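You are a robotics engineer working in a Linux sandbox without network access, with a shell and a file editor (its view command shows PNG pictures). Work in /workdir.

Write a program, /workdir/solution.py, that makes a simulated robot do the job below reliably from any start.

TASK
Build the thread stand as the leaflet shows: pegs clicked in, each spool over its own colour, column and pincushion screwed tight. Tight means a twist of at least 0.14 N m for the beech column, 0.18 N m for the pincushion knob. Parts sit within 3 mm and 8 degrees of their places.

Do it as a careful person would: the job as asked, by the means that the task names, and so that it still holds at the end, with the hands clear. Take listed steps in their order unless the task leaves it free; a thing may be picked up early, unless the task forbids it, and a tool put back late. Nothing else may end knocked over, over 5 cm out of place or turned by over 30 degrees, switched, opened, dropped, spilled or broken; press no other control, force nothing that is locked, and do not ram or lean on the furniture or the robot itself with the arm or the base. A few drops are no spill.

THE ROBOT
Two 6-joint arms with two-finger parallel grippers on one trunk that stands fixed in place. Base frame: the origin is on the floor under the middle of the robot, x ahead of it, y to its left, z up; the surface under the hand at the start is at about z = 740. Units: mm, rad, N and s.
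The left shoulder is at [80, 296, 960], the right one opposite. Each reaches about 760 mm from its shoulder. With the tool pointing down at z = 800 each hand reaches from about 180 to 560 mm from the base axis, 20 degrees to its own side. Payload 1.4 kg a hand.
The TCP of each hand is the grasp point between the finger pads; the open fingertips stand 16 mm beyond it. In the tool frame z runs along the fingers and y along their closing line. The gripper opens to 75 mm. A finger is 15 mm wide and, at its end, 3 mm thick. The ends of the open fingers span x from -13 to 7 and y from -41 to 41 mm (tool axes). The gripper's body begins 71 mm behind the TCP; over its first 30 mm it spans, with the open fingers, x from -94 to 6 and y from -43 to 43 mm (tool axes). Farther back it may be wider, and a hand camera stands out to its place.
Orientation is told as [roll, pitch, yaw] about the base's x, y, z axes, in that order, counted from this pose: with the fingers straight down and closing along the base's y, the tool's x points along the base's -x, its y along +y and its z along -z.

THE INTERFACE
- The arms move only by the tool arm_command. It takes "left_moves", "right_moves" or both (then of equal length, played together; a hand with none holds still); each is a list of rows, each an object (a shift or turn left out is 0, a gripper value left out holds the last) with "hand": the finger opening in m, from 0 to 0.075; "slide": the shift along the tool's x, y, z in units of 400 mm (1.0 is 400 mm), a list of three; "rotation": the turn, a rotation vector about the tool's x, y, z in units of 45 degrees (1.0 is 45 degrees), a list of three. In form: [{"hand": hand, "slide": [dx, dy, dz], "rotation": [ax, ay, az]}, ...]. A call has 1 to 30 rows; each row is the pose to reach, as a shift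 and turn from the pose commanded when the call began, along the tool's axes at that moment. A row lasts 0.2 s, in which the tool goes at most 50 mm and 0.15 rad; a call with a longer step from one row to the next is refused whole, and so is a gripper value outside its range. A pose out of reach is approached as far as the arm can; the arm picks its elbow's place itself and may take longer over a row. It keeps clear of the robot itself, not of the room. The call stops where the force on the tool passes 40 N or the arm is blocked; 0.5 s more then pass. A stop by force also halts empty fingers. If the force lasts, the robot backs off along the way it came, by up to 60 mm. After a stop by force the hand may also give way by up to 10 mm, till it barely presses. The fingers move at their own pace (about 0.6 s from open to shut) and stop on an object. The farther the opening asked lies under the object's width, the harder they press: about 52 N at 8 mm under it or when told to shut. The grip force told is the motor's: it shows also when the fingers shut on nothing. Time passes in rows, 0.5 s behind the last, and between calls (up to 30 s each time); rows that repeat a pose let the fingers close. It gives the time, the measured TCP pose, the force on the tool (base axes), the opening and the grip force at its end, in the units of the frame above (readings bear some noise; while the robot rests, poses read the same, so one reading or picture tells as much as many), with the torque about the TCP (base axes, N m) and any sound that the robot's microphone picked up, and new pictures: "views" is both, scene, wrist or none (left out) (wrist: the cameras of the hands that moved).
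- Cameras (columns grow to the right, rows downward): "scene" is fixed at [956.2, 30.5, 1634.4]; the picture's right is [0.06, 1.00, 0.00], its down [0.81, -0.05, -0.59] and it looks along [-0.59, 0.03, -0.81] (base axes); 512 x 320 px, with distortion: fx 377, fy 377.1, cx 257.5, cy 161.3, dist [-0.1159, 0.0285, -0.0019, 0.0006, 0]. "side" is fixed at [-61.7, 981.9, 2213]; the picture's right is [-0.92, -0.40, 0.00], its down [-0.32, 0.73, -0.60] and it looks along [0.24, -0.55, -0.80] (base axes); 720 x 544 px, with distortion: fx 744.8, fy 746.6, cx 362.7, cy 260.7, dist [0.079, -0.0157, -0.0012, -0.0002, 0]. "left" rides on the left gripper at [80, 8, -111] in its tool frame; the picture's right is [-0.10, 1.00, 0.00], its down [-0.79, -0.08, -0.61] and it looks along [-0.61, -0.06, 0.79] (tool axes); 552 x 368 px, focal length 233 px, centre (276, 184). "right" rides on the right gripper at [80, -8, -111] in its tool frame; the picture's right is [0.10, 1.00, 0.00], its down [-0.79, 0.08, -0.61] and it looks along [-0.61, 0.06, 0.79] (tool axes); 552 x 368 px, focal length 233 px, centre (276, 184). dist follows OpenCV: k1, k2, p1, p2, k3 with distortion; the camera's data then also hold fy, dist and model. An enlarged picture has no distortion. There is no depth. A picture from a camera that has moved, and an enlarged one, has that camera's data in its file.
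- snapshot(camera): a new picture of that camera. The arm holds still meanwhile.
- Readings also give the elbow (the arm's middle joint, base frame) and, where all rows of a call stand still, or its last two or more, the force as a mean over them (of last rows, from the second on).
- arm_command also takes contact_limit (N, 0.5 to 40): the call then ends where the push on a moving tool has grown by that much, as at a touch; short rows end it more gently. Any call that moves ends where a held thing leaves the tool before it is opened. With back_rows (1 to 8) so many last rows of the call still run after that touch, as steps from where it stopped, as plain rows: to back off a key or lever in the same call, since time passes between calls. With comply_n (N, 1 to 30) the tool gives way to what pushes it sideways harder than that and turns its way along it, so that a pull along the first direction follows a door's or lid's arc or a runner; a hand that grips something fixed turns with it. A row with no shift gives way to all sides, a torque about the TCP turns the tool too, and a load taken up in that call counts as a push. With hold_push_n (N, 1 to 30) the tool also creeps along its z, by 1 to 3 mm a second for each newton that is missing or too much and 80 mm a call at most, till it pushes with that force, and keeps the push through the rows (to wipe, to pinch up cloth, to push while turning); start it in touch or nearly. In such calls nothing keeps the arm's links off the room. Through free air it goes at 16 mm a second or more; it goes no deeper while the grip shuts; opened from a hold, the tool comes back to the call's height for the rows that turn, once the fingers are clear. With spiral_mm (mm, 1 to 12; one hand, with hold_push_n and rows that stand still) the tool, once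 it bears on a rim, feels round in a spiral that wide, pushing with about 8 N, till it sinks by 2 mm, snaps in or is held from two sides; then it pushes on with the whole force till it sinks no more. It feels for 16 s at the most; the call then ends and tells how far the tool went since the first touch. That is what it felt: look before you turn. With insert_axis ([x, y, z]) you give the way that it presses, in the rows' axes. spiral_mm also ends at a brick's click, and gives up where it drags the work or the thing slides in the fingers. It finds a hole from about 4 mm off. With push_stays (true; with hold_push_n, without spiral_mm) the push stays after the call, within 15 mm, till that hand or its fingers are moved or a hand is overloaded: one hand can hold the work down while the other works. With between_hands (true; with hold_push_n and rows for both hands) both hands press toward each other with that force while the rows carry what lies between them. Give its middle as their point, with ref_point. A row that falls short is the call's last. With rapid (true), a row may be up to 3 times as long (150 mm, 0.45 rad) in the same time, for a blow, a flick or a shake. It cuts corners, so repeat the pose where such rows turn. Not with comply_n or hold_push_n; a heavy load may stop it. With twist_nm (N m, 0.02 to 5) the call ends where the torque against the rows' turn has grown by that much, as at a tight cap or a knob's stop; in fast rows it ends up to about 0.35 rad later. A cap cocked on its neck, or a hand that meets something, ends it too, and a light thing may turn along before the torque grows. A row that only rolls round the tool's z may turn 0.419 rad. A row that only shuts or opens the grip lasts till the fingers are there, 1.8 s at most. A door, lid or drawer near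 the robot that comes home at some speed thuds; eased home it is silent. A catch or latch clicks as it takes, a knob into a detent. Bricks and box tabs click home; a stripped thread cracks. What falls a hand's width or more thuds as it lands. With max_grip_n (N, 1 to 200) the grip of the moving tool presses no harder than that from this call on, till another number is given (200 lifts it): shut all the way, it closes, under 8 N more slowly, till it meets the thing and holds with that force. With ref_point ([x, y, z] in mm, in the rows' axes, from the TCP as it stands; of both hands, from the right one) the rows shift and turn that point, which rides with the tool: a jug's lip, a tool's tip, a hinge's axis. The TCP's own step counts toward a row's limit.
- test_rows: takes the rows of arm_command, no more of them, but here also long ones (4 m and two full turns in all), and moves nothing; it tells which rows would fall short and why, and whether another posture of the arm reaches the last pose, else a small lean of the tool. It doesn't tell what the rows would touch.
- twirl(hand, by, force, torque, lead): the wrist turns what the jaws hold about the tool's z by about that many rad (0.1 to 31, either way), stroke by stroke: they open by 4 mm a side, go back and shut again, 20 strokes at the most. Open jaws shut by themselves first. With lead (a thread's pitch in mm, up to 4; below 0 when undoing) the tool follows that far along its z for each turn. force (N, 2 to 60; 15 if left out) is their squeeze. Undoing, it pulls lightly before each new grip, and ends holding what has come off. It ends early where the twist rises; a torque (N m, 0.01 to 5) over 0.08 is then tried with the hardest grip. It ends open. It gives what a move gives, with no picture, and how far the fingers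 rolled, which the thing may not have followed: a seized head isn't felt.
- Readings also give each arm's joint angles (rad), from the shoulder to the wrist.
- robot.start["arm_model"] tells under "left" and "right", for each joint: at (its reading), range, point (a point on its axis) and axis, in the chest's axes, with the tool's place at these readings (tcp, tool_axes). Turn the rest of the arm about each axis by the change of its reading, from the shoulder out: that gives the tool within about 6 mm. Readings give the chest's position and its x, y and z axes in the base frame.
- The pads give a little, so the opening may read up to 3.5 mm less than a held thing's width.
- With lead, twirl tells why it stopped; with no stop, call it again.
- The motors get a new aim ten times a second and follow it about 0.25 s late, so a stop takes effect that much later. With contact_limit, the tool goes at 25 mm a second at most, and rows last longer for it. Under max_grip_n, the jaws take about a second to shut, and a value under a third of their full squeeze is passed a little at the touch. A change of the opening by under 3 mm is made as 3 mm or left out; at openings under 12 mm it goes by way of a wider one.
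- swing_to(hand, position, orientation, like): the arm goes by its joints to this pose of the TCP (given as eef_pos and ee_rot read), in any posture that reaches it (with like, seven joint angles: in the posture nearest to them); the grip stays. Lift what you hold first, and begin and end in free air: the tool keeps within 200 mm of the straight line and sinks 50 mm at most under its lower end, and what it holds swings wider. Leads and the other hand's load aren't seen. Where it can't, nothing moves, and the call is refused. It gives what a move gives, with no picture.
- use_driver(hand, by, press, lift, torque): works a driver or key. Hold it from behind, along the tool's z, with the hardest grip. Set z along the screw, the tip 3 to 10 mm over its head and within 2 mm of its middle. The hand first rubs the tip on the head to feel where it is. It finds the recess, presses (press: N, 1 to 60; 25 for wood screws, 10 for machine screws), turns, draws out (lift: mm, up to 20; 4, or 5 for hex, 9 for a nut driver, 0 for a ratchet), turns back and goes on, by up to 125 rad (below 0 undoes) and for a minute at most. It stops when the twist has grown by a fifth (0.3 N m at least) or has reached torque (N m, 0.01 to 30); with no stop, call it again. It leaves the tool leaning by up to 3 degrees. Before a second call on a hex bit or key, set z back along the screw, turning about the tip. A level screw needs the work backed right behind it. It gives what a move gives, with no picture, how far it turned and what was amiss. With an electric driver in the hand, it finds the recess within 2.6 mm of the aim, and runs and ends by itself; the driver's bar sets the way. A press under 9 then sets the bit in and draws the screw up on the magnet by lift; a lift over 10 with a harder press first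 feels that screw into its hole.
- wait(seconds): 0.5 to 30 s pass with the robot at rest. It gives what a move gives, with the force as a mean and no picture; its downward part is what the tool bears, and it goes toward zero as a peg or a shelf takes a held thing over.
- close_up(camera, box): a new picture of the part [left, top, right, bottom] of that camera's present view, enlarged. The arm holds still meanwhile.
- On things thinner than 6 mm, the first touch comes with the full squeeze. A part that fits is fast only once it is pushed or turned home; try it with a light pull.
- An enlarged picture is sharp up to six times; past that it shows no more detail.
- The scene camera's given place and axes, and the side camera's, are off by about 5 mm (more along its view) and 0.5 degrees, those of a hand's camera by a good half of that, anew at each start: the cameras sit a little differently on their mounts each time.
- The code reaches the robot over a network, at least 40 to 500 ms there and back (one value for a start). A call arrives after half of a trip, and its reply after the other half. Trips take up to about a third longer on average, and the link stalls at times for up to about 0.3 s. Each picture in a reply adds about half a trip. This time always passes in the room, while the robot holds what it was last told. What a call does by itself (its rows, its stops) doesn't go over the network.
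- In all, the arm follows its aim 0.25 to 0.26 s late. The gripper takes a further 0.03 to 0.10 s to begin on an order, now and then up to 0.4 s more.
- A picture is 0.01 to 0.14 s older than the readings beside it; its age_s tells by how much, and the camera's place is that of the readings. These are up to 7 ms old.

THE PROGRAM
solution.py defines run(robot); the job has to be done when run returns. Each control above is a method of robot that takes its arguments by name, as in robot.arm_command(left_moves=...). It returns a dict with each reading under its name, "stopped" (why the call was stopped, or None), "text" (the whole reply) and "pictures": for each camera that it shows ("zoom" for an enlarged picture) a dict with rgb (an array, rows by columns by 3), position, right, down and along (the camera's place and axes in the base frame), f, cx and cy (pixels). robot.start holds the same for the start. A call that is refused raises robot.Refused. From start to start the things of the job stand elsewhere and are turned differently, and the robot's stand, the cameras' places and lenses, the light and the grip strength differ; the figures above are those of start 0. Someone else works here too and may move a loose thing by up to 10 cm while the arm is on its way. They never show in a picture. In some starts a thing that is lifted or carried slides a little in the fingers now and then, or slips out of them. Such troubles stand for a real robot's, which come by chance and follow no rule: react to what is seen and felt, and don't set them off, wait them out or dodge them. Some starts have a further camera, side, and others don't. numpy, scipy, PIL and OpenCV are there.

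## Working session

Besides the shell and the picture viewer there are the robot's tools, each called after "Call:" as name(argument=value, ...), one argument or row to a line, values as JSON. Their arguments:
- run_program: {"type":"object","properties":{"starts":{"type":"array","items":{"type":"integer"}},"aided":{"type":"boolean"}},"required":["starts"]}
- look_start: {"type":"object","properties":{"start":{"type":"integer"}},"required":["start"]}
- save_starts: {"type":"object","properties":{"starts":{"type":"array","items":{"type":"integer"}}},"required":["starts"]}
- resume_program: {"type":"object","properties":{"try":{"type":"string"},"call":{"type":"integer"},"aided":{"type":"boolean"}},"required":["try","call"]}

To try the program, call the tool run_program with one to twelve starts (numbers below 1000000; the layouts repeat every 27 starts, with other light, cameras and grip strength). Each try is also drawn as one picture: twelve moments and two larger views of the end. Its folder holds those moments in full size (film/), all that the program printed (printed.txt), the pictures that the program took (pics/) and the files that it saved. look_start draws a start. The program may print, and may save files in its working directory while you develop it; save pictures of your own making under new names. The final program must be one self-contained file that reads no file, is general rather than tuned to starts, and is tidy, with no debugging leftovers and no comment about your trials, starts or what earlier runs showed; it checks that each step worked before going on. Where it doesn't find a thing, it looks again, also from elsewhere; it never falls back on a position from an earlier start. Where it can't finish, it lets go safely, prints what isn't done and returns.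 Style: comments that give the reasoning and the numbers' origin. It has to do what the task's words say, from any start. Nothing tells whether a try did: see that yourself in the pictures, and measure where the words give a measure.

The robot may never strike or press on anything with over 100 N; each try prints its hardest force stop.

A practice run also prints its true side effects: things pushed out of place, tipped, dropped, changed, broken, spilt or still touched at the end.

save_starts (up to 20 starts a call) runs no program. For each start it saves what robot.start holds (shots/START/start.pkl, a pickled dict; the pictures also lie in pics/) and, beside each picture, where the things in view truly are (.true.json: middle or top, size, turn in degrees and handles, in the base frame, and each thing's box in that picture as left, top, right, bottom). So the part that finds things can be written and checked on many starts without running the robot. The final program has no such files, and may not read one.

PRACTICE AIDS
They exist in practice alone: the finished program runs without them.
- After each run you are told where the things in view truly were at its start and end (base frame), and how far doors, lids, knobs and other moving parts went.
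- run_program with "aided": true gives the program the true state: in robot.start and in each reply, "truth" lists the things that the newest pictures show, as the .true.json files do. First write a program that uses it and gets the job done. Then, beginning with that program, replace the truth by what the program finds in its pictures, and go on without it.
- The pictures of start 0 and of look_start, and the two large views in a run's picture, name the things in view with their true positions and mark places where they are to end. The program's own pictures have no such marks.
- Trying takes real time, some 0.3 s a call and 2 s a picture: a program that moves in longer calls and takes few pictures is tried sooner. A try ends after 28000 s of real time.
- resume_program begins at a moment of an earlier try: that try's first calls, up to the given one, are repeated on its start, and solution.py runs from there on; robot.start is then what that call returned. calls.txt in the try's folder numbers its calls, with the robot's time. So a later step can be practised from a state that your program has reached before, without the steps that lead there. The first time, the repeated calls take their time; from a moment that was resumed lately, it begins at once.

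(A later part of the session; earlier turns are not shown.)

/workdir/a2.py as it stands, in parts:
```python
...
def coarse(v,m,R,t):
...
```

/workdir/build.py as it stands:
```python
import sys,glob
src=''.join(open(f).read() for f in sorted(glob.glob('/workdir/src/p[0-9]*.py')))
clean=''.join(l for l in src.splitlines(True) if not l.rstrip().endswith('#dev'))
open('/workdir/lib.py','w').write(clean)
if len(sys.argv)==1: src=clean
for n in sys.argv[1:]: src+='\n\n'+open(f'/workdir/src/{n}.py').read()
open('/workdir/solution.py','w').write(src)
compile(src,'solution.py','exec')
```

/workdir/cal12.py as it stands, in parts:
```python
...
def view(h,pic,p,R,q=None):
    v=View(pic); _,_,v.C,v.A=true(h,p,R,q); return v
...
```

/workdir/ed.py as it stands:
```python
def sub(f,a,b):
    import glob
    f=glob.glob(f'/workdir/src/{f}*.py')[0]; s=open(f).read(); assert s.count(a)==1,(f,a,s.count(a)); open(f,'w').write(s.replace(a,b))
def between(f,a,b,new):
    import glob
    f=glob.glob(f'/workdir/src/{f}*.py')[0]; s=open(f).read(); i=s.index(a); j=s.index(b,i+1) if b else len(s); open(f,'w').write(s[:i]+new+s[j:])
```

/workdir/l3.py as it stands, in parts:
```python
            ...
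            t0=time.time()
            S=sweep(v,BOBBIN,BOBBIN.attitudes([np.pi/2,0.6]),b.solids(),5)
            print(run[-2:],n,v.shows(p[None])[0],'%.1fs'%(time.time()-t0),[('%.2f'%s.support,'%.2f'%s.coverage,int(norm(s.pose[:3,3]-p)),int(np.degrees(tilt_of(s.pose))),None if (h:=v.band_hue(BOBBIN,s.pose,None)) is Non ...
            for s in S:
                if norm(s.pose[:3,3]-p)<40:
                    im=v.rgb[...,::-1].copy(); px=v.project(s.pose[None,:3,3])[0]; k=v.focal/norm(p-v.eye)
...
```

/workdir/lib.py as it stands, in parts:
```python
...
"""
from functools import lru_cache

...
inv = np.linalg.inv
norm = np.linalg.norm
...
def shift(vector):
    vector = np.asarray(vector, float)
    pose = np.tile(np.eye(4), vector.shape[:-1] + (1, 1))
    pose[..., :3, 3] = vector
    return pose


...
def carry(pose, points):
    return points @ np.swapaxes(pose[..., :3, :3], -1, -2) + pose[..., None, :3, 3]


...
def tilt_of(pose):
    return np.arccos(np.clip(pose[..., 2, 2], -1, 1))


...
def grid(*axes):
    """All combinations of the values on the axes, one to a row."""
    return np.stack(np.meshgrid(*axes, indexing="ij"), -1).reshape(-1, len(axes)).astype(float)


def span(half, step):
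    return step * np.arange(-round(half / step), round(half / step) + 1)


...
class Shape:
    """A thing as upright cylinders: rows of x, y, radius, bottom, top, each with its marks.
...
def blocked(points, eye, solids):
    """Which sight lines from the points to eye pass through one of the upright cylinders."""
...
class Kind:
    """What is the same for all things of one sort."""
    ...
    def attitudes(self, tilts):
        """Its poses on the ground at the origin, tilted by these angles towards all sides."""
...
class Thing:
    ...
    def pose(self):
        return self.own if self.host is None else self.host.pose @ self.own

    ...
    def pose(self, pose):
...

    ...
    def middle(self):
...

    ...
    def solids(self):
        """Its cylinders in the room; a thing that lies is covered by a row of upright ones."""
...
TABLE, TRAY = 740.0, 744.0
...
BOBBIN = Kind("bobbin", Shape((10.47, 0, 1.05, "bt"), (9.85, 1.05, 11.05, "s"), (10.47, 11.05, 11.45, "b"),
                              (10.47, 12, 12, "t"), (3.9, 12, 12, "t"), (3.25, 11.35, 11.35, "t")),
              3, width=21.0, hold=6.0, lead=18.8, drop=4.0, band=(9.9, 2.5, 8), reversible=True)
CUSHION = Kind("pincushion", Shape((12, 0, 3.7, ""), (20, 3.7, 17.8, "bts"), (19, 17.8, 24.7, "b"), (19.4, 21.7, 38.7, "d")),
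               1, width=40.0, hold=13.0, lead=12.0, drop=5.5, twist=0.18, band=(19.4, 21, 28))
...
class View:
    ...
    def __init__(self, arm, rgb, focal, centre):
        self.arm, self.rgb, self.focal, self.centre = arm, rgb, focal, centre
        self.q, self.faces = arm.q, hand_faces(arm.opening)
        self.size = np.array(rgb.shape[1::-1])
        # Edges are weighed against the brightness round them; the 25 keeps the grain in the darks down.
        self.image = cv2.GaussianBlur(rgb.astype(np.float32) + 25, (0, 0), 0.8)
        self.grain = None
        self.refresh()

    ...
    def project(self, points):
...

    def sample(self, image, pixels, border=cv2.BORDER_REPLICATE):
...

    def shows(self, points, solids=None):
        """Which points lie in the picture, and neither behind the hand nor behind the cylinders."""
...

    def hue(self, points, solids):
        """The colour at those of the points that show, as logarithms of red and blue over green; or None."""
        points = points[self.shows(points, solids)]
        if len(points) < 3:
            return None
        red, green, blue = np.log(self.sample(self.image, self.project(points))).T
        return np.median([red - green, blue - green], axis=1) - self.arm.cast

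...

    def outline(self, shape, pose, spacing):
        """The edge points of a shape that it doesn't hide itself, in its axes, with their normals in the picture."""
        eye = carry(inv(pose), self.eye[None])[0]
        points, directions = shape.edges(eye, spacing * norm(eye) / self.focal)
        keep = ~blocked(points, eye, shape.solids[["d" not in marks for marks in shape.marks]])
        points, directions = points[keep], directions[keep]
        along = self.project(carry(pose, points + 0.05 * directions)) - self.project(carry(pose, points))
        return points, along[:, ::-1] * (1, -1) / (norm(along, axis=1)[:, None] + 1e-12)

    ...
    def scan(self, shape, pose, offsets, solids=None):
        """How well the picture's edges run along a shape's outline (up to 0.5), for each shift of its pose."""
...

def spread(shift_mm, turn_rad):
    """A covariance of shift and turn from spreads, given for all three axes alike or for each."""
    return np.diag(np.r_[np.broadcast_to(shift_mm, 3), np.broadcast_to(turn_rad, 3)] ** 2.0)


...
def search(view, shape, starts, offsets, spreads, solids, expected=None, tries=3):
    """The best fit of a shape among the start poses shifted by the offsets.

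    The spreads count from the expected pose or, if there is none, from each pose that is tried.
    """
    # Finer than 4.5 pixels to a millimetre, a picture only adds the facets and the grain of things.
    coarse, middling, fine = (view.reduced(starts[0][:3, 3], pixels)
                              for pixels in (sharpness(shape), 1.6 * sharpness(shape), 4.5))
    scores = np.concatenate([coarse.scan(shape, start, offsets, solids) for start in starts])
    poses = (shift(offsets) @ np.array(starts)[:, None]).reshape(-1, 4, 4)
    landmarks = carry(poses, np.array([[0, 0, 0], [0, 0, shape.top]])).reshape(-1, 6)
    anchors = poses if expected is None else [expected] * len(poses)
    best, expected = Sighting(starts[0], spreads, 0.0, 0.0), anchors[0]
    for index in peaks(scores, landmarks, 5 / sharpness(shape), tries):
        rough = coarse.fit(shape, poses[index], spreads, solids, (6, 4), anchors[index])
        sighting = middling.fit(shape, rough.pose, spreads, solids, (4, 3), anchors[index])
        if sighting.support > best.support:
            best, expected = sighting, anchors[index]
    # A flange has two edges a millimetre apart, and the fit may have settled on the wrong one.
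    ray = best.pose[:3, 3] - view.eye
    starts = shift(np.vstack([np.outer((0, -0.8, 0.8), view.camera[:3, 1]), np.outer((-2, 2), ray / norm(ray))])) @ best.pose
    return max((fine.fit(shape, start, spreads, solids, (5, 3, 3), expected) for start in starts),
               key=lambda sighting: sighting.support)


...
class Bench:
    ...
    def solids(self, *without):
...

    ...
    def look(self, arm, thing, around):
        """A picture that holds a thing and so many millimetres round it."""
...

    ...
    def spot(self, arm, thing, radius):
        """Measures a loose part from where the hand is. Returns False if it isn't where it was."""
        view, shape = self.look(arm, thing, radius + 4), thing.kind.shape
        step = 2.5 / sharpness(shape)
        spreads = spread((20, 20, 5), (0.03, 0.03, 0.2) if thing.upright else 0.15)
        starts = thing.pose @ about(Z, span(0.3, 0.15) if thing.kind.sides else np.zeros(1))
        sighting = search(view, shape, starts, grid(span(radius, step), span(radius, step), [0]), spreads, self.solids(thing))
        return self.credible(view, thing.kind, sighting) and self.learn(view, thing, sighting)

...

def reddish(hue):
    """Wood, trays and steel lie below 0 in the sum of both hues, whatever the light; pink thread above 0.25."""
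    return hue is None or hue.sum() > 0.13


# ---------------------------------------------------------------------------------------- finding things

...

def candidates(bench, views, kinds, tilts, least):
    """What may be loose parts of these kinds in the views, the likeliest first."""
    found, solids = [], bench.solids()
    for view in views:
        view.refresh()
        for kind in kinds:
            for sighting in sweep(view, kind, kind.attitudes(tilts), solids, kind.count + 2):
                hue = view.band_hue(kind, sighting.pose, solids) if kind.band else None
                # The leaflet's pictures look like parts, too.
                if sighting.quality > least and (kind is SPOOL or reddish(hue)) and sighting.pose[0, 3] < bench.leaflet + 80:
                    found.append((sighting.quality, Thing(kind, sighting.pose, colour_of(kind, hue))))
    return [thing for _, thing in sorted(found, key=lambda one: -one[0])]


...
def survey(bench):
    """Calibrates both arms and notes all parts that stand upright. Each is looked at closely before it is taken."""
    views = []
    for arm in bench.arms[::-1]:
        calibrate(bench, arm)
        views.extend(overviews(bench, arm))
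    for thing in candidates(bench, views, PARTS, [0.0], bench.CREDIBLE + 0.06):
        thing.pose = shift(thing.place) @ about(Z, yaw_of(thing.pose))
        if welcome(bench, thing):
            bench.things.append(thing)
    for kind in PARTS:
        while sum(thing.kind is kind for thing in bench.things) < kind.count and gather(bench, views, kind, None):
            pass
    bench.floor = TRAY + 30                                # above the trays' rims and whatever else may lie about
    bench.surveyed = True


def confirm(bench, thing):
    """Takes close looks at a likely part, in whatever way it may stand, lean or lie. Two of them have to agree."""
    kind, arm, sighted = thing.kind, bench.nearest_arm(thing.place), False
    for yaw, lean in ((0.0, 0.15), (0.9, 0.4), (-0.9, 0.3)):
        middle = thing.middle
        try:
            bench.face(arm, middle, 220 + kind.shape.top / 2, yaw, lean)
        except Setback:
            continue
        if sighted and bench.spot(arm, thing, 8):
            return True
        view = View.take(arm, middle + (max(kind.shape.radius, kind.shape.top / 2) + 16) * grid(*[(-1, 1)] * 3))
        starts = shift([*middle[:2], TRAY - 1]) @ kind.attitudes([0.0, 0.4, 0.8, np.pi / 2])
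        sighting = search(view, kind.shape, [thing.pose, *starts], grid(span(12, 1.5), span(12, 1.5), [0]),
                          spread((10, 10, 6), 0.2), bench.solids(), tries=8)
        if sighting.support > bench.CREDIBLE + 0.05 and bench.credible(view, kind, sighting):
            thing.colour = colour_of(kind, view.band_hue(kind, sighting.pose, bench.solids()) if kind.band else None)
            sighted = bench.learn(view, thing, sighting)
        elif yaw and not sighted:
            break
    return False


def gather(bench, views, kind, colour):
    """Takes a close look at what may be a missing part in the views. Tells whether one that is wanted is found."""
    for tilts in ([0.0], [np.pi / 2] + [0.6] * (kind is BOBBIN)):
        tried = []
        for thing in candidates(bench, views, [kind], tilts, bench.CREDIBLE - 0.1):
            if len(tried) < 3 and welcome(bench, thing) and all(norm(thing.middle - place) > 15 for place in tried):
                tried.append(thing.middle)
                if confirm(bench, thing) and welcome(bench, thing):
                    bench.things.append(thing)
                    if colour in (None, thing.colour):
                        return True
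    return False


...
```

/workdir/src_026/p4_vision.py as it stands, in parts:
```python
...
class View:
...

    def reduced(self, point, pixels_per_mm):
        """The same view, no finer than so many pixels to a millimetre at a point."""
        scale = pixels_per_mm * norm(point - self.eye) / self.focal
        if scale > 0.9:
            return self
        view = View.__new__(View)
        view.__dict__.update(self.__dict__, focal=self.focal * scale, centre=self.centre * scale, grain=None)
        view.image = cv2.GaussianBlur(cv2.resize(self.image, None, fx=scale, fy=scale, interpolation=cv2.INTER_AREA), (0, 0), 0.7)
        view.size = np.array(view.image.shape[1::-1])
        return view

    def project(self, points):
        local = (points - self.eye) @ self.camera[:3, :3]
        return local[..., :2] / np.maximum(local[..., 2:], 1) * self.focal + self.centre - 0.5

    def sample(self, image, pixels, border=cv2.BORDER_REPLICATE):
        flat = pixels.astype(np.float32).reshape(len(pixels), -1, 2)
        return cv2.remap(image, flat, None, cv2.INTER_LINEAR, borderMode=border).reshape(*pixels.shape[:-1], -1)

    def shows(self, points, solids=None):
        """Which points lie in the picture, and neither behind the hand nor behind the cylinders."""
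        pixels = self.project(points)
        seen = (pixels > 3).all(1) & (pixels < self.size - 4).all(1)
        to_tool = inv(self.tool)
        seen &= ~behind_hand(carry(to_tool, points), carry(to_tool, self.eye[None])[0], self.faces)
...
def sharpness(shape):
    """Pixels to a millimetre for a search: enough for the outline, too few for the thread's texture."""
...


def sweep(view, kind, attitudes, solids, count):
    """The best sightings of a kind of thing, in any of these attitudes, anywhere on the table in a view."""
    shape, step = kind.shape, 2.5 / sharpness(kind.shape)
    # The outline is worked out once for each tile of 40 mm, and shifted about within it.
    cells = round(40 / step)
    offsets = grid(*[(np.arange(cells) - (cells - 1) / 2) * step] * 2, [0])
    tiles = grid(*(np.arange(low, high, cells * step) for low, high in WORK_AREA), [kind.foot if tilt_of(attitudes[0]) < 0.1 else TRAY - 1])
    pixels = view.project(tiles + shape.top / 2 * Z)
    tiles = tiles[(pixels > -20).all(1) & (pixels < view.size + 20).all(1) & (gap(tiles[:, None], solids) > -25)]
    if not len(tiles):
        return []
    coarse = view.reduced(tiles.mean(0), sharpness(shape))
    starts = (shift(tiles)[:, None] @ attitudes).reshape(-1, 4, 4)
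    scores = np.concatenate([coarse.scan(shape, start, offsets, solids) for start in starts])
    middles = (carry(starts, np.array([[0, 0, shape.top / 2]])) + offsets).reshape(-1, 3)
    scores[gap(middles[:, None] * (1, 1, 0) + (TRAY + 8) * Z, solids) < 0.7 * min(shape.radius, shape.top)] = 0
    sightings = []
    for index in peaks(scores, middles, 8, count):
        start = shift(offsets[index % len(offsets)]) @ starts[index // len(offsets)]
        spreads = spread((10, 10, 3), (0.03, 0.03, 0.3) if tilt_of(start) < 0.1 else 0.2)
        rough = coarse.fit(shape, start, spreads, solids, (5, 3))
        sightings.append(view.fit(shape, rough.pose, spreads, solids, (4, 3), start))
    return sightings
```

```bash
cd /workdir && cat > e.py <<'E'
from ed import *
between('p4','    def hue(self, points, solids):','    def outline(self','''    def hues(self, points):
        """The colours at points, as logarithms of red and of blue over green."""
        colours = np.log(self.sample(self.image, self.project(points)))
        return colours[..., ::2] - colours[..., 1:2] - self.arm.cast

    def hue(self, points, solids):
        """The colour at those of the points that show, or None."""
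        points = points[self.shows(points, solids)]
        return np.median(self.hues(points), axis=0) if len(points) > 2 else None

    def band(self, kind, pose):
        """Points on the side of a part's thread or velvet that faces the camera."""
        radius, bottom, top = kind.band
        eye = carry(inv(pose), self.eye[None])[0]
        angles, heights = grid(np.arctan2(eye[1], eye[0]) + span(0.75, 0.25), np.linspace(bottom, top, 5)).T
        points = np.c_[radius * np.cos(angles), radius * np.sin(angles), heights]
        return carry(pose, points[~blocked(points, eye, kind.shape.solids)])

    def band_hue(self, kind, pose, solids):
        return self.hue(self.band(kind, pose), solids) if kind.band else None

''')
sub('p4','''    scores = np.concatenate([coarse.scan(shape, start, offsets, solids) for start in starts])
    middles''','''
    def rate_shifts(start):
        # A lying bobbin mirrors the table in its steel, and has too few edges left to stand out by them alone.
        share = 1.0
        if kind is BOBBIN and tilt_of(start) > 1:
            band = view.band(kind, start)
            share = reddish(view.hues(band + offsets[:, None])).mean(1) ** 2 if len(band) else 0.0
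        return share * coarse.scan(shape, start, offsets, solids) if np.max(share) > 0.5 else np.zeros(len(offsets))

    scores = np.concatenate([rate_shifts(start) for start in starts])
    middles''')
sub('p5','''

def reddish(hue):
    """Wood, trays and steel lie below 0 in the sum of both hues, whatever the light; pink thread above 0.25."""
    return hue is None or hue.sum() > 0.13
''','')
sub('p4','def spread(shift_mm','''def reddish(hue):
    """Wood, trays and steel lie below 0 in the sum of both hues, whatever the light; pink thread above 0.25."""
    return hue is None or hue.sum(-1) > 0.13


def spread(shift_mm''')
sub('p6','view.band_hue(kind, sighting.pose, solids) if kind.band else None','view.band_hue(kind, sighting.pose, solids)')
sub('p6','view.band_hue(kind, sighting.pose, bench.solids()) if kind.band else None','view.band_hue(kind, sighting.pose, bench.solids())')
E
python3 e.py; cat ed.py; python3 build.py dev x_lying; sed -i 's/\[np.pi\/2,0.6\]/[np.pi\/2]/' l3.py; python3 l3.py
```

```text
def sub(f,a,b):
    import glob
    f=glob.glob(f'/workdir/src/{f}*.py')[0]; s=open(f).read(); assert s.count(a)==1,(f,a,s.count(a)); open(f,'w').write(s.replace(a,b))
def between(f,a,b,new):
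    import glob
    f=glob.glob(f'/workdir/src/{f}*.py')[0]; s=open(f).read(); i=s.index(a); j=s.index(b,i+1) if b else len(s); open(f,'w').write(s[:i]+new+s[j:])
17 9 True 2.9s [('0.45', '1.00', 17, 86, '0.45'), ('0.41', '1.00', 16, 85, '0.42'), ('0.30', '1.00', 18, 84, '0.33'), ('0.36', '1.00', 16, 90, '0.21'), ('0.20', '1.00', 22, 85, '0.35')]
17 10 False 2.3s []
17 11 True 2.4s [('0.24', '0.88', 124, 95, '0.76'), ('0.40', '1.00', 14, 93, '0.42'), ('0.33', '0.54', 130, 98, '0.79'), ('0.16', '1.00', 122, 95, '0.60'), ('0.20', '1.00', 17, 87, '0.37')]
17 12 False 2.2s [('0.16', '0.91', 146, 98, '0.06'), ('0.18', '0.93', 149, 86, '-0.05'), ('0.15', '1.00', 137, 92, '-0.08')]
17 13 False 2.1s [('0.00', '0.00', 156, 89, '0.53'), ('0.35', '0.53', 131, 91, '0.80'), ('0.26', '1.00', 130, 94, '0.72'), ('0.27', '0.25', 145, 90, None), ('0.38', '1.00', 127, 90, '0.75')]
17 14 True 2.6s [('0.18', '0.85', 152, 87, '0.58'), ('0.26', '1.00', 152, 98, '0.58'), ('0.46', '1.00', 126, 89, '0.74'), ('0.18', '0.66', 156, 88, '0.59'), ('0.33', '0.96', 126, 92, '0.72')]
17 15 False 2.9s [('0.21', '0.89', 294, 92, '-0.03'), ('0.23', '0.88', 308, 91, '-0.07')]
17 16 False 2.8s [('0.26', '0.73', 150, 91, '0.52'), ('0.28', '1.00', 152, 91, '0.51'), ('0.31', '0.50', 148, 90, '0.49'), ('0.25', '0.94', 157, 84, '0.56'), ('0.18', '1.00', 144, 89, '0.38')]
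17 17 False 2.9s [('0.26', '0.95', 182, 89, '0.16'), ('0.42', '0.90', 178, 86, '-0.04')]
10 6 True 3.1s [('0.37', '0.85', 15, 94, '0.40'), ('0.31', '1.00', 28, 90, '0.36'), ('0.32', '1.00', 34, 88, '0.33'), ('0.31', '0.95', 22, 95, '0.38'), ('0.30', '0.82', 14, 86, '0.38')]
10 7 True 1.8s [('0.25', '1.00', 10, 97, '0.33'), ('0.29', '1.00', 13, 97, '0.38'), ('0.27', '1.00', 12, 96, '0.27'), ('0.27', '1.00', 26, 97, '0.29'), ('0.23', '1.00', 16, 88, '0.26')]
10 8 True 2.4s [('0.33', '1.00', 15, 94, '0.37'), ('0.39', '1.00', 17, 89, '0.35'), ('0.33', '1.00', 24, 91, '0.03'), ('0.30', '1.00', 9, 84, '0.25'), ('0.10', '1.00', 189, 83, '0.30')]
10 9 False 3.0s [('0.16', '1.00', 200, 86, '0.25'), ('0.11', '1.00', 211, 88, '0.25'), ('0.12', '1.00', 196, 95, '-0.03'), ('0.08', '1.00', 217, 89, '-0.00'), ('0.12', '1.00', 202, 93, '-0.04')]
10 10 False 2.6s [('0.21', '0.64', 201, 91, None), ('0.32', '0.44', 212, 92, '0.42'), ('0.19', '0.88', 204, 81, '0.31'), ('0.00', '0.00', 219, 89, None), ('0.08', '0.94', 212, 92, '0.01')]
10 11 False 2.4s [('0.13', '1.00', 204, 97, '0.49'), ('0.09', '0.24', 329, 89, '-0.02'), ('0.26', '0.32', 353, 89, '-0.01'), ('0.09', '0.74', 176, 90, '-0.00'), ('0.00', '0.00', 346, 89, '-0.08')]
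10 12 False 2.3s []
10 13 False 2.7s [('0.22', '0.28', 357, 90, '-0.08'), ('0.00', '0.00', 345, 89, None), ('0.09', '0.55', 365, 89, '-0.03'), ('0.10', '0.74', 371, 90, '-0.03'), ('0.33', '0.61', 360, 90, '-0.11')]
10 14 False 2.5s [('0.27', '0.90', 370, 81, '-0.12'), ('0.10', '0.56', 348, 88, '-0.11'), ('0.16', '0.84', 354, 84, '-0.09'), ('0.29', '0.94', 368, 91, '-0.09')]
```

View /workdir/v/m.png

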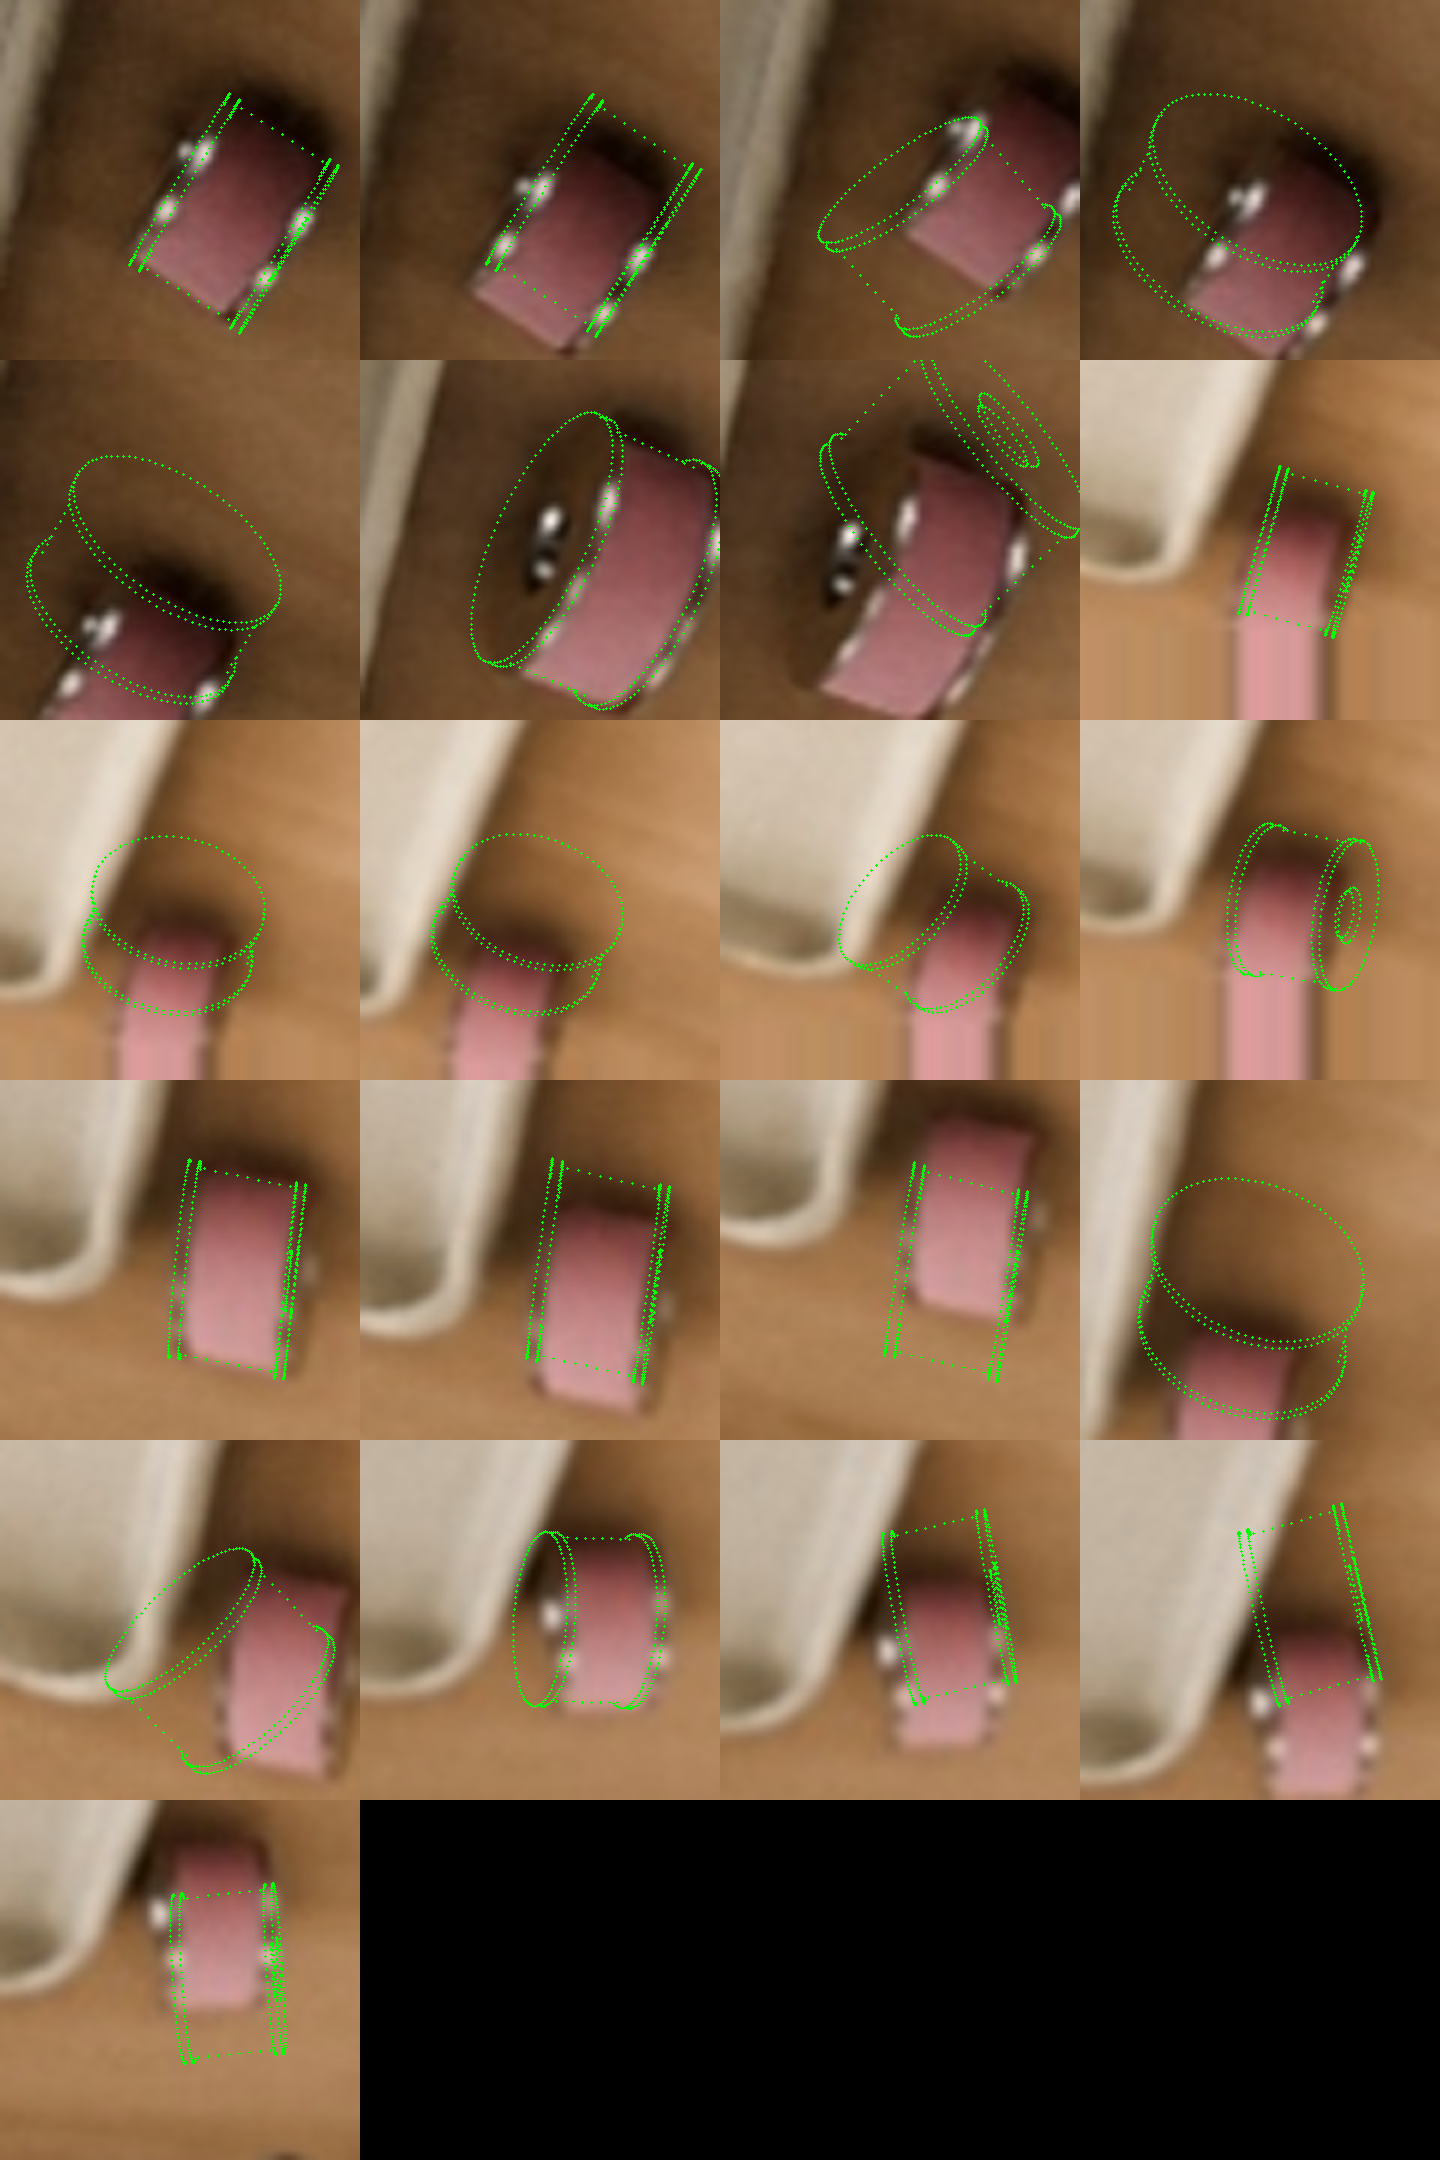

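```bash
cd /workdir && cp src_026/p4_vision.py /tmp/p4_old.py && diff /tmp/p4_old.py src/p4_vision.py | head -5; cat > e.py <<'E'
from ed import *
between('p4','    def hues(self, points):','    def outline(self','''    def hue(self, points, solids):
        """The colour at those of the points that show, as logarithms of red and blue over green; or None."""
        points = points[self.shows(points, solids)]
        if len(points) < 3:
            return None
        red, green, blue = np.log(self.sample(self.image, self.project(points))).T
        return np.median([red - green, blue - green], axis=1) - self.arm.cast

    def band_hue(self, kind, pose, solids):
        """The colour of a part's thread or velvet; None if it has none, or none shows."""
        if not kind.band:
            return None
        radius, bottom, top = kind.band
        eye = carry(inv(pose), self.eye[None])[0]
        angles, heights = grid(np.arctan2(eye[1], eye[0]) + span(0.75, 0.25), np.linspace(bottom, top, 5)).T
        points = np.c_[radius * np.cos(angles), radius * np.sin(angles), heights]
        return self.hue(carry(pose, points[~blocked(points, eye, kind.shape.solids)]), solids)

''')
between('p4','''
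    def rate_shifts(start):''','    middles =','''    scores = np.concatenate([coarse.scan(shape, start, offsets, solids) for start in starts])
''')
between('p4','    def reduced(self','    def project','''    def reduced(self, point, pixels_per_mm):
        """The same view, no finer than so many pixels to a millimetre at a point."""
        scale = pixels_per_mm * norm(point - self.eye) / self.focal
        if scale > 0.9:
            return self
        view = copy(self)
        view.image = cv2.GaussianBlur(cv2.resize(self.image, None, fx=scale, fy=scale, interpolation=cv2.INTER_AREA), (0, 0), 0.7)
        view.size, view.grain = np.array(view.image.shape[1::-1]), None
        view.focal, view.centre = self.focal * scale, self.centre * scale
        return view

    def suited(self, kind, pose):
        """The view and the shape to fit a loose part by.

        A bobbin on its side mirrors the table in its steel. So its thread is fitted alone, in a picture of pinkness.
        """
        if kind is not BOBBIN or abs(pose[2, 2]) > 0.4:
            return self, kind.shape
        pinkness = np.log(self.image) @ np.float32([1, -2, 1]) - np.float32(self.arm.cast.sum())
        view = copy(self)
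        view.image, view.grain = np.exp(2 * np.clip(np.dstack([pinkness] * 3), 0.02, 0.45)), None
        return view, THREAD

''')
sub('p4','''    shape, step = kind.shape, 2.5 / sharpness(kind.shape)
''','''    view, shape = view.suited(kind, attitudes[0])
    step = 2.5 / sharpness(shape)
''')
sub('p1','from functools','from copy import copy\nfrom functools')
sub('p3','CUSHION = Kind(','THREAD = Shape((10.47, 0, 1.05, "t"), (9.85, 1.05, 11.05, "s"), (10.47, 11.05, 12, "b"))     # that of a bobbin\nCUSHION = Kind(')
E
python3 e.py; python3 build.py dev x_lying; sed -i 's/if norm(s.pose\[:3,3\]-p)<40:/if s.quality>0.4:/; s/tile(.v\/m.png.,4/tile("v\/m.png",5/' l3.py; python3 l3.py
```

```text
68a69,73
>     def hues(self, points):
>         """The colours at points, as logarithms of red and of blue over green."""
>         colours = np.log(self.sample(self.image, self.project(points)))
>         return colours[..., ::2] - colours[..., 1:2] - self.arm.cast
17 9 True 1.7s [('0.35', '1.00', 13, 94, '0.45'), ('0.48', '1.00', 17, 85, '0.41'), ('0.21', '1.00', 15, 89, '0.30'), ('0.24', '1.00', 23, 92, '-0.08'), ('0.32', '1.00', 29, 86, '-0.04')]
17 10 False 1.4s [('0.30', '0.83', 231, 92, '-0.03'), ('0.17', '1.00', 242, 89, '-0.01'), ('0.20', '0.57', 237, 91, None), ('0.12', '1.00', 233, 90, '-0.02'), ('0.39', '0.40', 24, 94, '-0.08')]
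17 11 True 1.7s [('0.64', '1.00', 14, 94, '0.41'), ('0.23', '0.75', 123, 89, '0.75'), ('0.22', '1.00', 21, 93, '-0.03'), ('0.00', '0.00', 181, 89, None), ('0.19', '0.83', 124, 90, '0.79')]
17 12 False 1.6s [('0.17', '0.72', 241, 91, '-0.07'), ('0.18', '0.88', 145, 87, '-0.04'), ('0.21', '0.59', 250, 92, '-0.08'), ('0.17', '1.00', 137, 90, '-0.08'), ('0.17', '1.00', 148, 92, '-0.08')]
17 13 False 1.6s [('0.00', '0.00', 149, 89, '0.47'), ('0.14', '0.48', 130, 89, '-0.01'), ('0.29', '0.81', 145, 89, '0.06'), ('0.24', '1.00', 124, 93, '0.01'), ('0.00', '0.00', 149, 89, None)]
17 14 True 1.7s [('0.29', '0.96', 152, 91, '0.57'), ('0.47', '1.00', 11, 95, '0.45'), ('0.34', '0.70', 153, 89, '0.57'), ('0.20', '1.00', 152, 97, '0.59'), ('0.30', '1.00', 18, 92, '0.01')]
17 15 False 1.8s [('0.13', '0.83', 292, 91, '-0.01'), ('0.20', '1.00', 293, 93, '-0.03'), ('0.22', '1.00', 295, 89, '-0.07'), ('0.21', '1.00', 320, 87, '-0.01'), ('0.18', '1.00', 296, 86, '-0.07')]
17 16 False 1.8s [('0.40', '0.57', 146, 88, '0.52'), ('0.30', '0.70', 153, 89, '0.58'), ('0.00', '0.00', 156, 89, '0.46'), ('0.00', '0.00', 172, 89, None), ('0.26', '0.68', 146, 89, '-0.01')]
17 17 False 1.8s [('0.00', '0.00', 134, 89, None), ('0.24', '0.89', 182, 92, '0.25'), ('0.32', '1.00', 192, 85, '-0.06'), ('0.00', '0.00', 203, 87, '-0.08'), ('0.21', '0.86', 176, 88, '-0.03')]
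10 6 True 1.7s [('0.69', '0.63', 11, 92, '0.40'), ('0.00', '0.00', 21, 89, None), ('0.39', '1.00', 22, 92, '0.29'), ('0.25', '0.84', 22, 89, '-0.05'), ('0.00', '0.00', 21, 89, None)]
10 7 True 1.3s [('0.36', '1.00', 15, 91, '0.34'), ('0.76', '1.00', 10, 96, '0.33'), ('0.31', '1.00', 18, 90, '0.21'), ('0.22', '1.00', 14, 97, '0.21'), ('0.18', '1.00', 15, 91, '-0.06')]
10 8 True 2.2s [('0.50', '1.00', 14, 93, '0.34'), ('0.45', '1.00', 17, 87, '0.34'), ('0.28', '1.00', 6, 91, '-0.05'), ('0.29', '0.75', 175, 92, '-0.04'), ('0.14', '0.53', 205, 90, '-0.10')]
10 9 False 1.7s [('0.12', '0.88', 183, 89, '-0.04'), ('0.20', '1.00', 202, 88, '-0.06'), ('0.23', '1.00', 214, 85, '-0.02'), ('0.20', '1.00', 204, 90, '0.24'), ('0.17', '1.00', 190, 90, '-0.05')]
10 10 False 2.1s [('0.00', '0.00', 203, 89, None), ('0.14', '1.00', 373, 89, '-0.05'), ('0.00', '0.00', 221, 89, None), ('0.20', '1.00', 358, 89, '-0.07'), ('0.17', '1.00', 369, 91, '-0.04')]
10 11 False 2.9s [('0.00', '0.00', 335, 89, '-0.11'), ('0.16', '0.83', 219, 90, '-0.01'), ('0.16', '0.82', 194, 89, '-0.02'), ('0.20', '1.00', 183, 88, '-0.00'), ('0.04', '0.77', 213, 89, '-0.01')]
10 12 False 1.5s [('0.15', '1.00', 425, 89, '-0.05'), ('0.15', '1.00', 430, 90, '-0.05'), ('0.12', '1.00', 445, 89, '-0.20'), ('0.14', '1.00', 441, 90, '-0.07'), ('0.10', '0.96', 339, 89, '-0.03')]
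10 13 False 1.5s [('0.00', '0.00', 340, 89, None), ('0.00', '0.00', 354, 89, '0.16'), ('0.03', '0.74', 374, 89, '-0.04'), ('0.00', '0.68', 370, 89, '-0.04'), ('0.11', '1.00', 332, 88, '-0.03')]
10 14 False 1.4s [('0.00', '0.00', 339, 89, '-0.03'), ('0.05', '0.71', 369, 90, '-0.05'), ('0.00', '0.64', 354, 89, '-0.10'), ('0.11', '1.00', 376, 90, '-0.10'), ('0.04', '0.96', 371, 89, '-0.05')]
```

View /workdir/v/m.png

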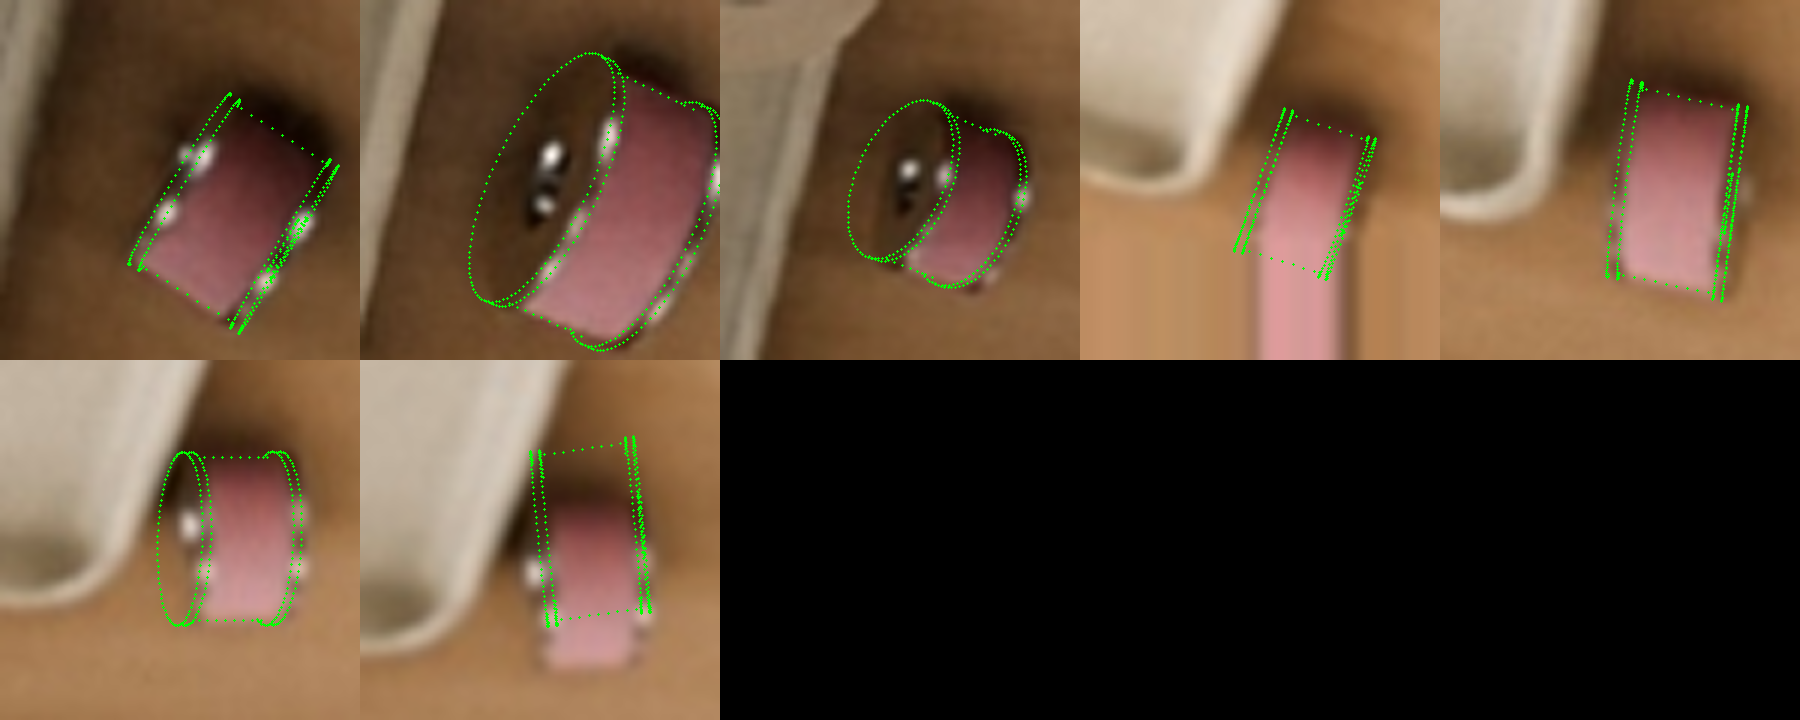

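```bash
cd /workdir && cat > e.py <<'E'
from ed import *
sub('p5','view, shape = self.look(arm, thing, radius + 4), thing.kind.shape','view, shape = self.look(arm, thing, radius + 4).suited(thing.kind, thing.pose)')
sub('p6','''        starts = shift([*middle[:2], TRAY - 1])''','''        view, shape = view.suited(kind, thing.pose)
        starts = shift([*middle[:2], TRAY - 1])''')
sub('p6','search(view, kind.shape, [thing.pose, *starts]','search(view, shape, [thing.pose, *starts]')
sub('p6','''    for tilts in ([0.0], [np.pi / 2] + [0.6] * (kind is BOBBIN)):''','''    for tilt in [0.0, np.pi / 2] + [0.55] * (kind is BOBBIN):        # a bobbin may lean on a tray's rim''')
sub('p6','candidates(bench, views, [kind], tilts, bench','candidates(bench, views, [kind], tilt, bench')
sub('p6','def candidates(bench, views, kinds, tilts, least):','def candidates(bench, views, kinds, tilt, least):')
sub('p6','kind.attitudes(tilts)','kind.attitudes([tilt])')
sub('p6','PARTS, [0.0], bench','PARTS, 0.0, bench')
sub('p4','''        red, green, blue = np.log(self.sample(self.image, self.project(points))).T''','''        red, green, blue = np.log(self.sample(self.colours, self.project(points))).T''')
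sub('p4','self.image = cv2.GaussianBlur(rgb','self.image = self.colours = cv2.GaussianBlur(rgb')
E
python3 e.py; python3 build.py dev x_lying; grep -n "\.hue(\|band_hue(" src/p*.py
```

```text
src/p4_vision.py:89:    def band_hue(self, kind, pose, solids):
src/p4_vision.py:97:        return self.hue(carry(pose, points[~blocked(points, eye, kind.shape.solids)]), solids)
src/p5_bench.py:140:        return kind not in (BOBBIN, CUSHION) or reddish(view.band_hue(kind, sighting.pose, None))
src/p6_find.py:10:    return [view.hue(carry(pose, ring[~blocked(ring, eye, solids)]), bench.solids(*stand)) for ring in rings]
src/p6_find.py:92:                hue = view.band_hue(kind, sighting.pose, solids)
src/p6_find.py:147:            thing.colour = colour_of(kind, view.band_hue(kind, sighting.pose, bench.solids()))
```

Call:
run_program(
  starts=[17,10],
  aided=true,
)

```text
start 17: the program ran to its end; ended at 402 s after 150 calls; force stops 0; side effects: none; picture: runs/028_start17/film.png
truly, at the start (base frame, mm): thread stand base middle [349.0, -93.0, 760.0], turned -135.0 degrees; cotton spool middle [476.0, -370.0, 764.0], turned 89.0 degrees; cotton spool middle [441.0, -264.0, 764.0], turned 19.0 degrees; cotton spool middle [373.0, -439.0, 764.0], turned -5.0 degrees; cotton spool middle [422.0, -431.0, 764.0], turned -58.0 degrees; cotton spool middle [477.0, -472.0, 764.0], turned 157.0 degrees; bobbin shelf middle [571.0, 148.0, 757.0], turned -71.0 degrees; pink bobbin middle [507.0, -225.0, 750.0], turned 166.0 degrees; pink bobbin middle [481.0, -418.0, 750.0], turned -180.0 degrees; pink bobbin middle [574.0, -370.0, 750.0], turned -77.0 degrees; beech column middle [589.0, 278.0, 796.0], turned -91.0 degrees; spool peg middle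 [390.0, 288.0, 780.0], turned -91.0 degrees; spool peg middle [387.0, 203.0, 780.0], turned -91.0 degrees; spool peg middle [385.0, 118.0, 780.0], turned -91.0 degrees; spool peg middle [469.0, 246.0, 780.0], turned -91.0 degrees; spool peg middle [466.0, 156.0, 780.0], turned -91.0 degrees
truly, at the end (base frame, mm): thread stand base middle [349.0, -93.0, 760.0], turned -135.0 degrees; cotton spool middle [476.0, -370.0, 764.0], turned 89.0 degrees; cotton spool middle [441.0, -264.0, 764.0], turned 19.0 degrees; cotton spool middle [373.0, -439.0, 764.0], turned -5.0 degrees; cotton spool middle [422.0, -431.0, 764.0], turned -58.0 degrees; cotton spool middle [477.0, -472.0, 764.0], turned 157.0 degrees; bobbin shelf middle [571.0, 148.0, 757.0], turned -71.0 degrees; pink bobbin middle [426.0, -361.0, 750.0], turned 135.0 degrees; pink bobbin middle [481.0, -418.0, 750.0], turned -180.0 degrees; pink bobbin middle [574.0, -370.0, 750.0], turned -77.0 degrees; beech column middle [589.0, 278.0, 796.0], turned -91.0 degrees; spool peg middle [390.0, 288.0, 780.0], turned -91.0 degrees; spool peg middle [387.0, 203.0, 780.0], turned -91.0 degrees; spool peg middle [385.0, 118.0, 780.0], turned -91.0 degrees; spool peg middle [469.0, 246.0, 780.0], turned -91.0 degrees; spool peg middle [466.0, 156.0, 780.0], turned -91.0 degrees
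Setback: the fingers didn't get the bobbin.
The bobbin isn't where it was expected; looking for it.
Setback: the bobbin has turned up elsewhere.
odd left 0 call 150 t=401 real 511

start 10: the program ran to its end; ended at 283 s after 95 calls; force stops 0; side effects: none; picture: runs/028_start10/film.png
truly, at the start (base frame, mm): thread stand base middle [427.0, -64.0, 760.0], turned -12.0 degrees; cotton spool middle [490.0, -285.0, 764.0], turned -90.0 degrees; cotton spool middle [396.0, -218.0, 764.0], turned -147.0 degrees; cotton spool middle [429.0, -366.0, 764.0], turned -157.0 degrees; cotton spool middle [548.0, -421.0, 764.0], turned 81.0 degrees; cotton spool middle [425.0, -423.0, 764.0], turned -173.0 degrees; bobbin shelf middle [619.0, 169.0, 757.0], turned -67.0 degrees; pink bobbin middle [656.0, -182.0, 750.0], turned -169.0 degrees; pink bobbin middle [546.0, -294.0, 750.0], turned 104.0 degrees; pink bobbin middle [611.0, -366.0, 750.0], turned 79.0 degrees; beech column middle [628.0, 300.0, 796.0], turned -87.0 degrees; spool peg middle [428.0, 295.0, 780.0], turned -87.0 degrees; spool peg middle [432.0, 211.0, 780.0], turned -87.0 degrees; spool peg middle [436.0, 126.0, 780.0], turned -87.0 degrees; spool peg middle [510.0, 259.0, 780.0], turned -87.0 degrees; spool peg middle [514.0, 169.0, 780.0], turned -87.0 degrees
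truly, at the end (base frame, mm): thread stand base middle [427.0, -64.0, 760.0], turned -12.0 degrees; cotton spool middle [490.0, -285.0, 764.0], turned -90.0 degrees; cotton spool middle [396.0, -218.0, 764.0], turned -147.0 degrees; cotton spool middle [429.0, -366.0, 764.0], turned -157.0 degrees; cotton spool middle [548.0, -421.0, 764.0], turned 81.0 degrees; cotton spool middle [425.0, -423.0, 764.0], turned -173.0 degrees; bobbin shelf middle [619.0, 169.0, 757.0], turned -67.0 degrees; pink bobbin middle [656.0, -182.0, 750.0], turned -169.0 degrees; pink bobbin middle [546.0, -294.0, 750.0], turned 104.0 degrees; pink bobbin middle [611.0, -366.0, 750.0], turned 79.0 degrees; beech column middle [628.0, 300.0, 796.0], turned -87.0 degrees; spool peg middle [428.0, 295.0, 780.0], turned -87.0 degrees; spool peg middle [432.0, 211.0, 780.0], turned -87.0 degrees; spool peg middle [436.0, 126.0, 780.0], turned -87.0 degrees; spool peg middle [510.0, 259.0, 780.0], turned -87.0 degrees; spool peg middle [514.0, 169.0, 780.0], turned -87.0 degrees
Setback: no way.
odd left 1 call 95 t=283 real 355
```

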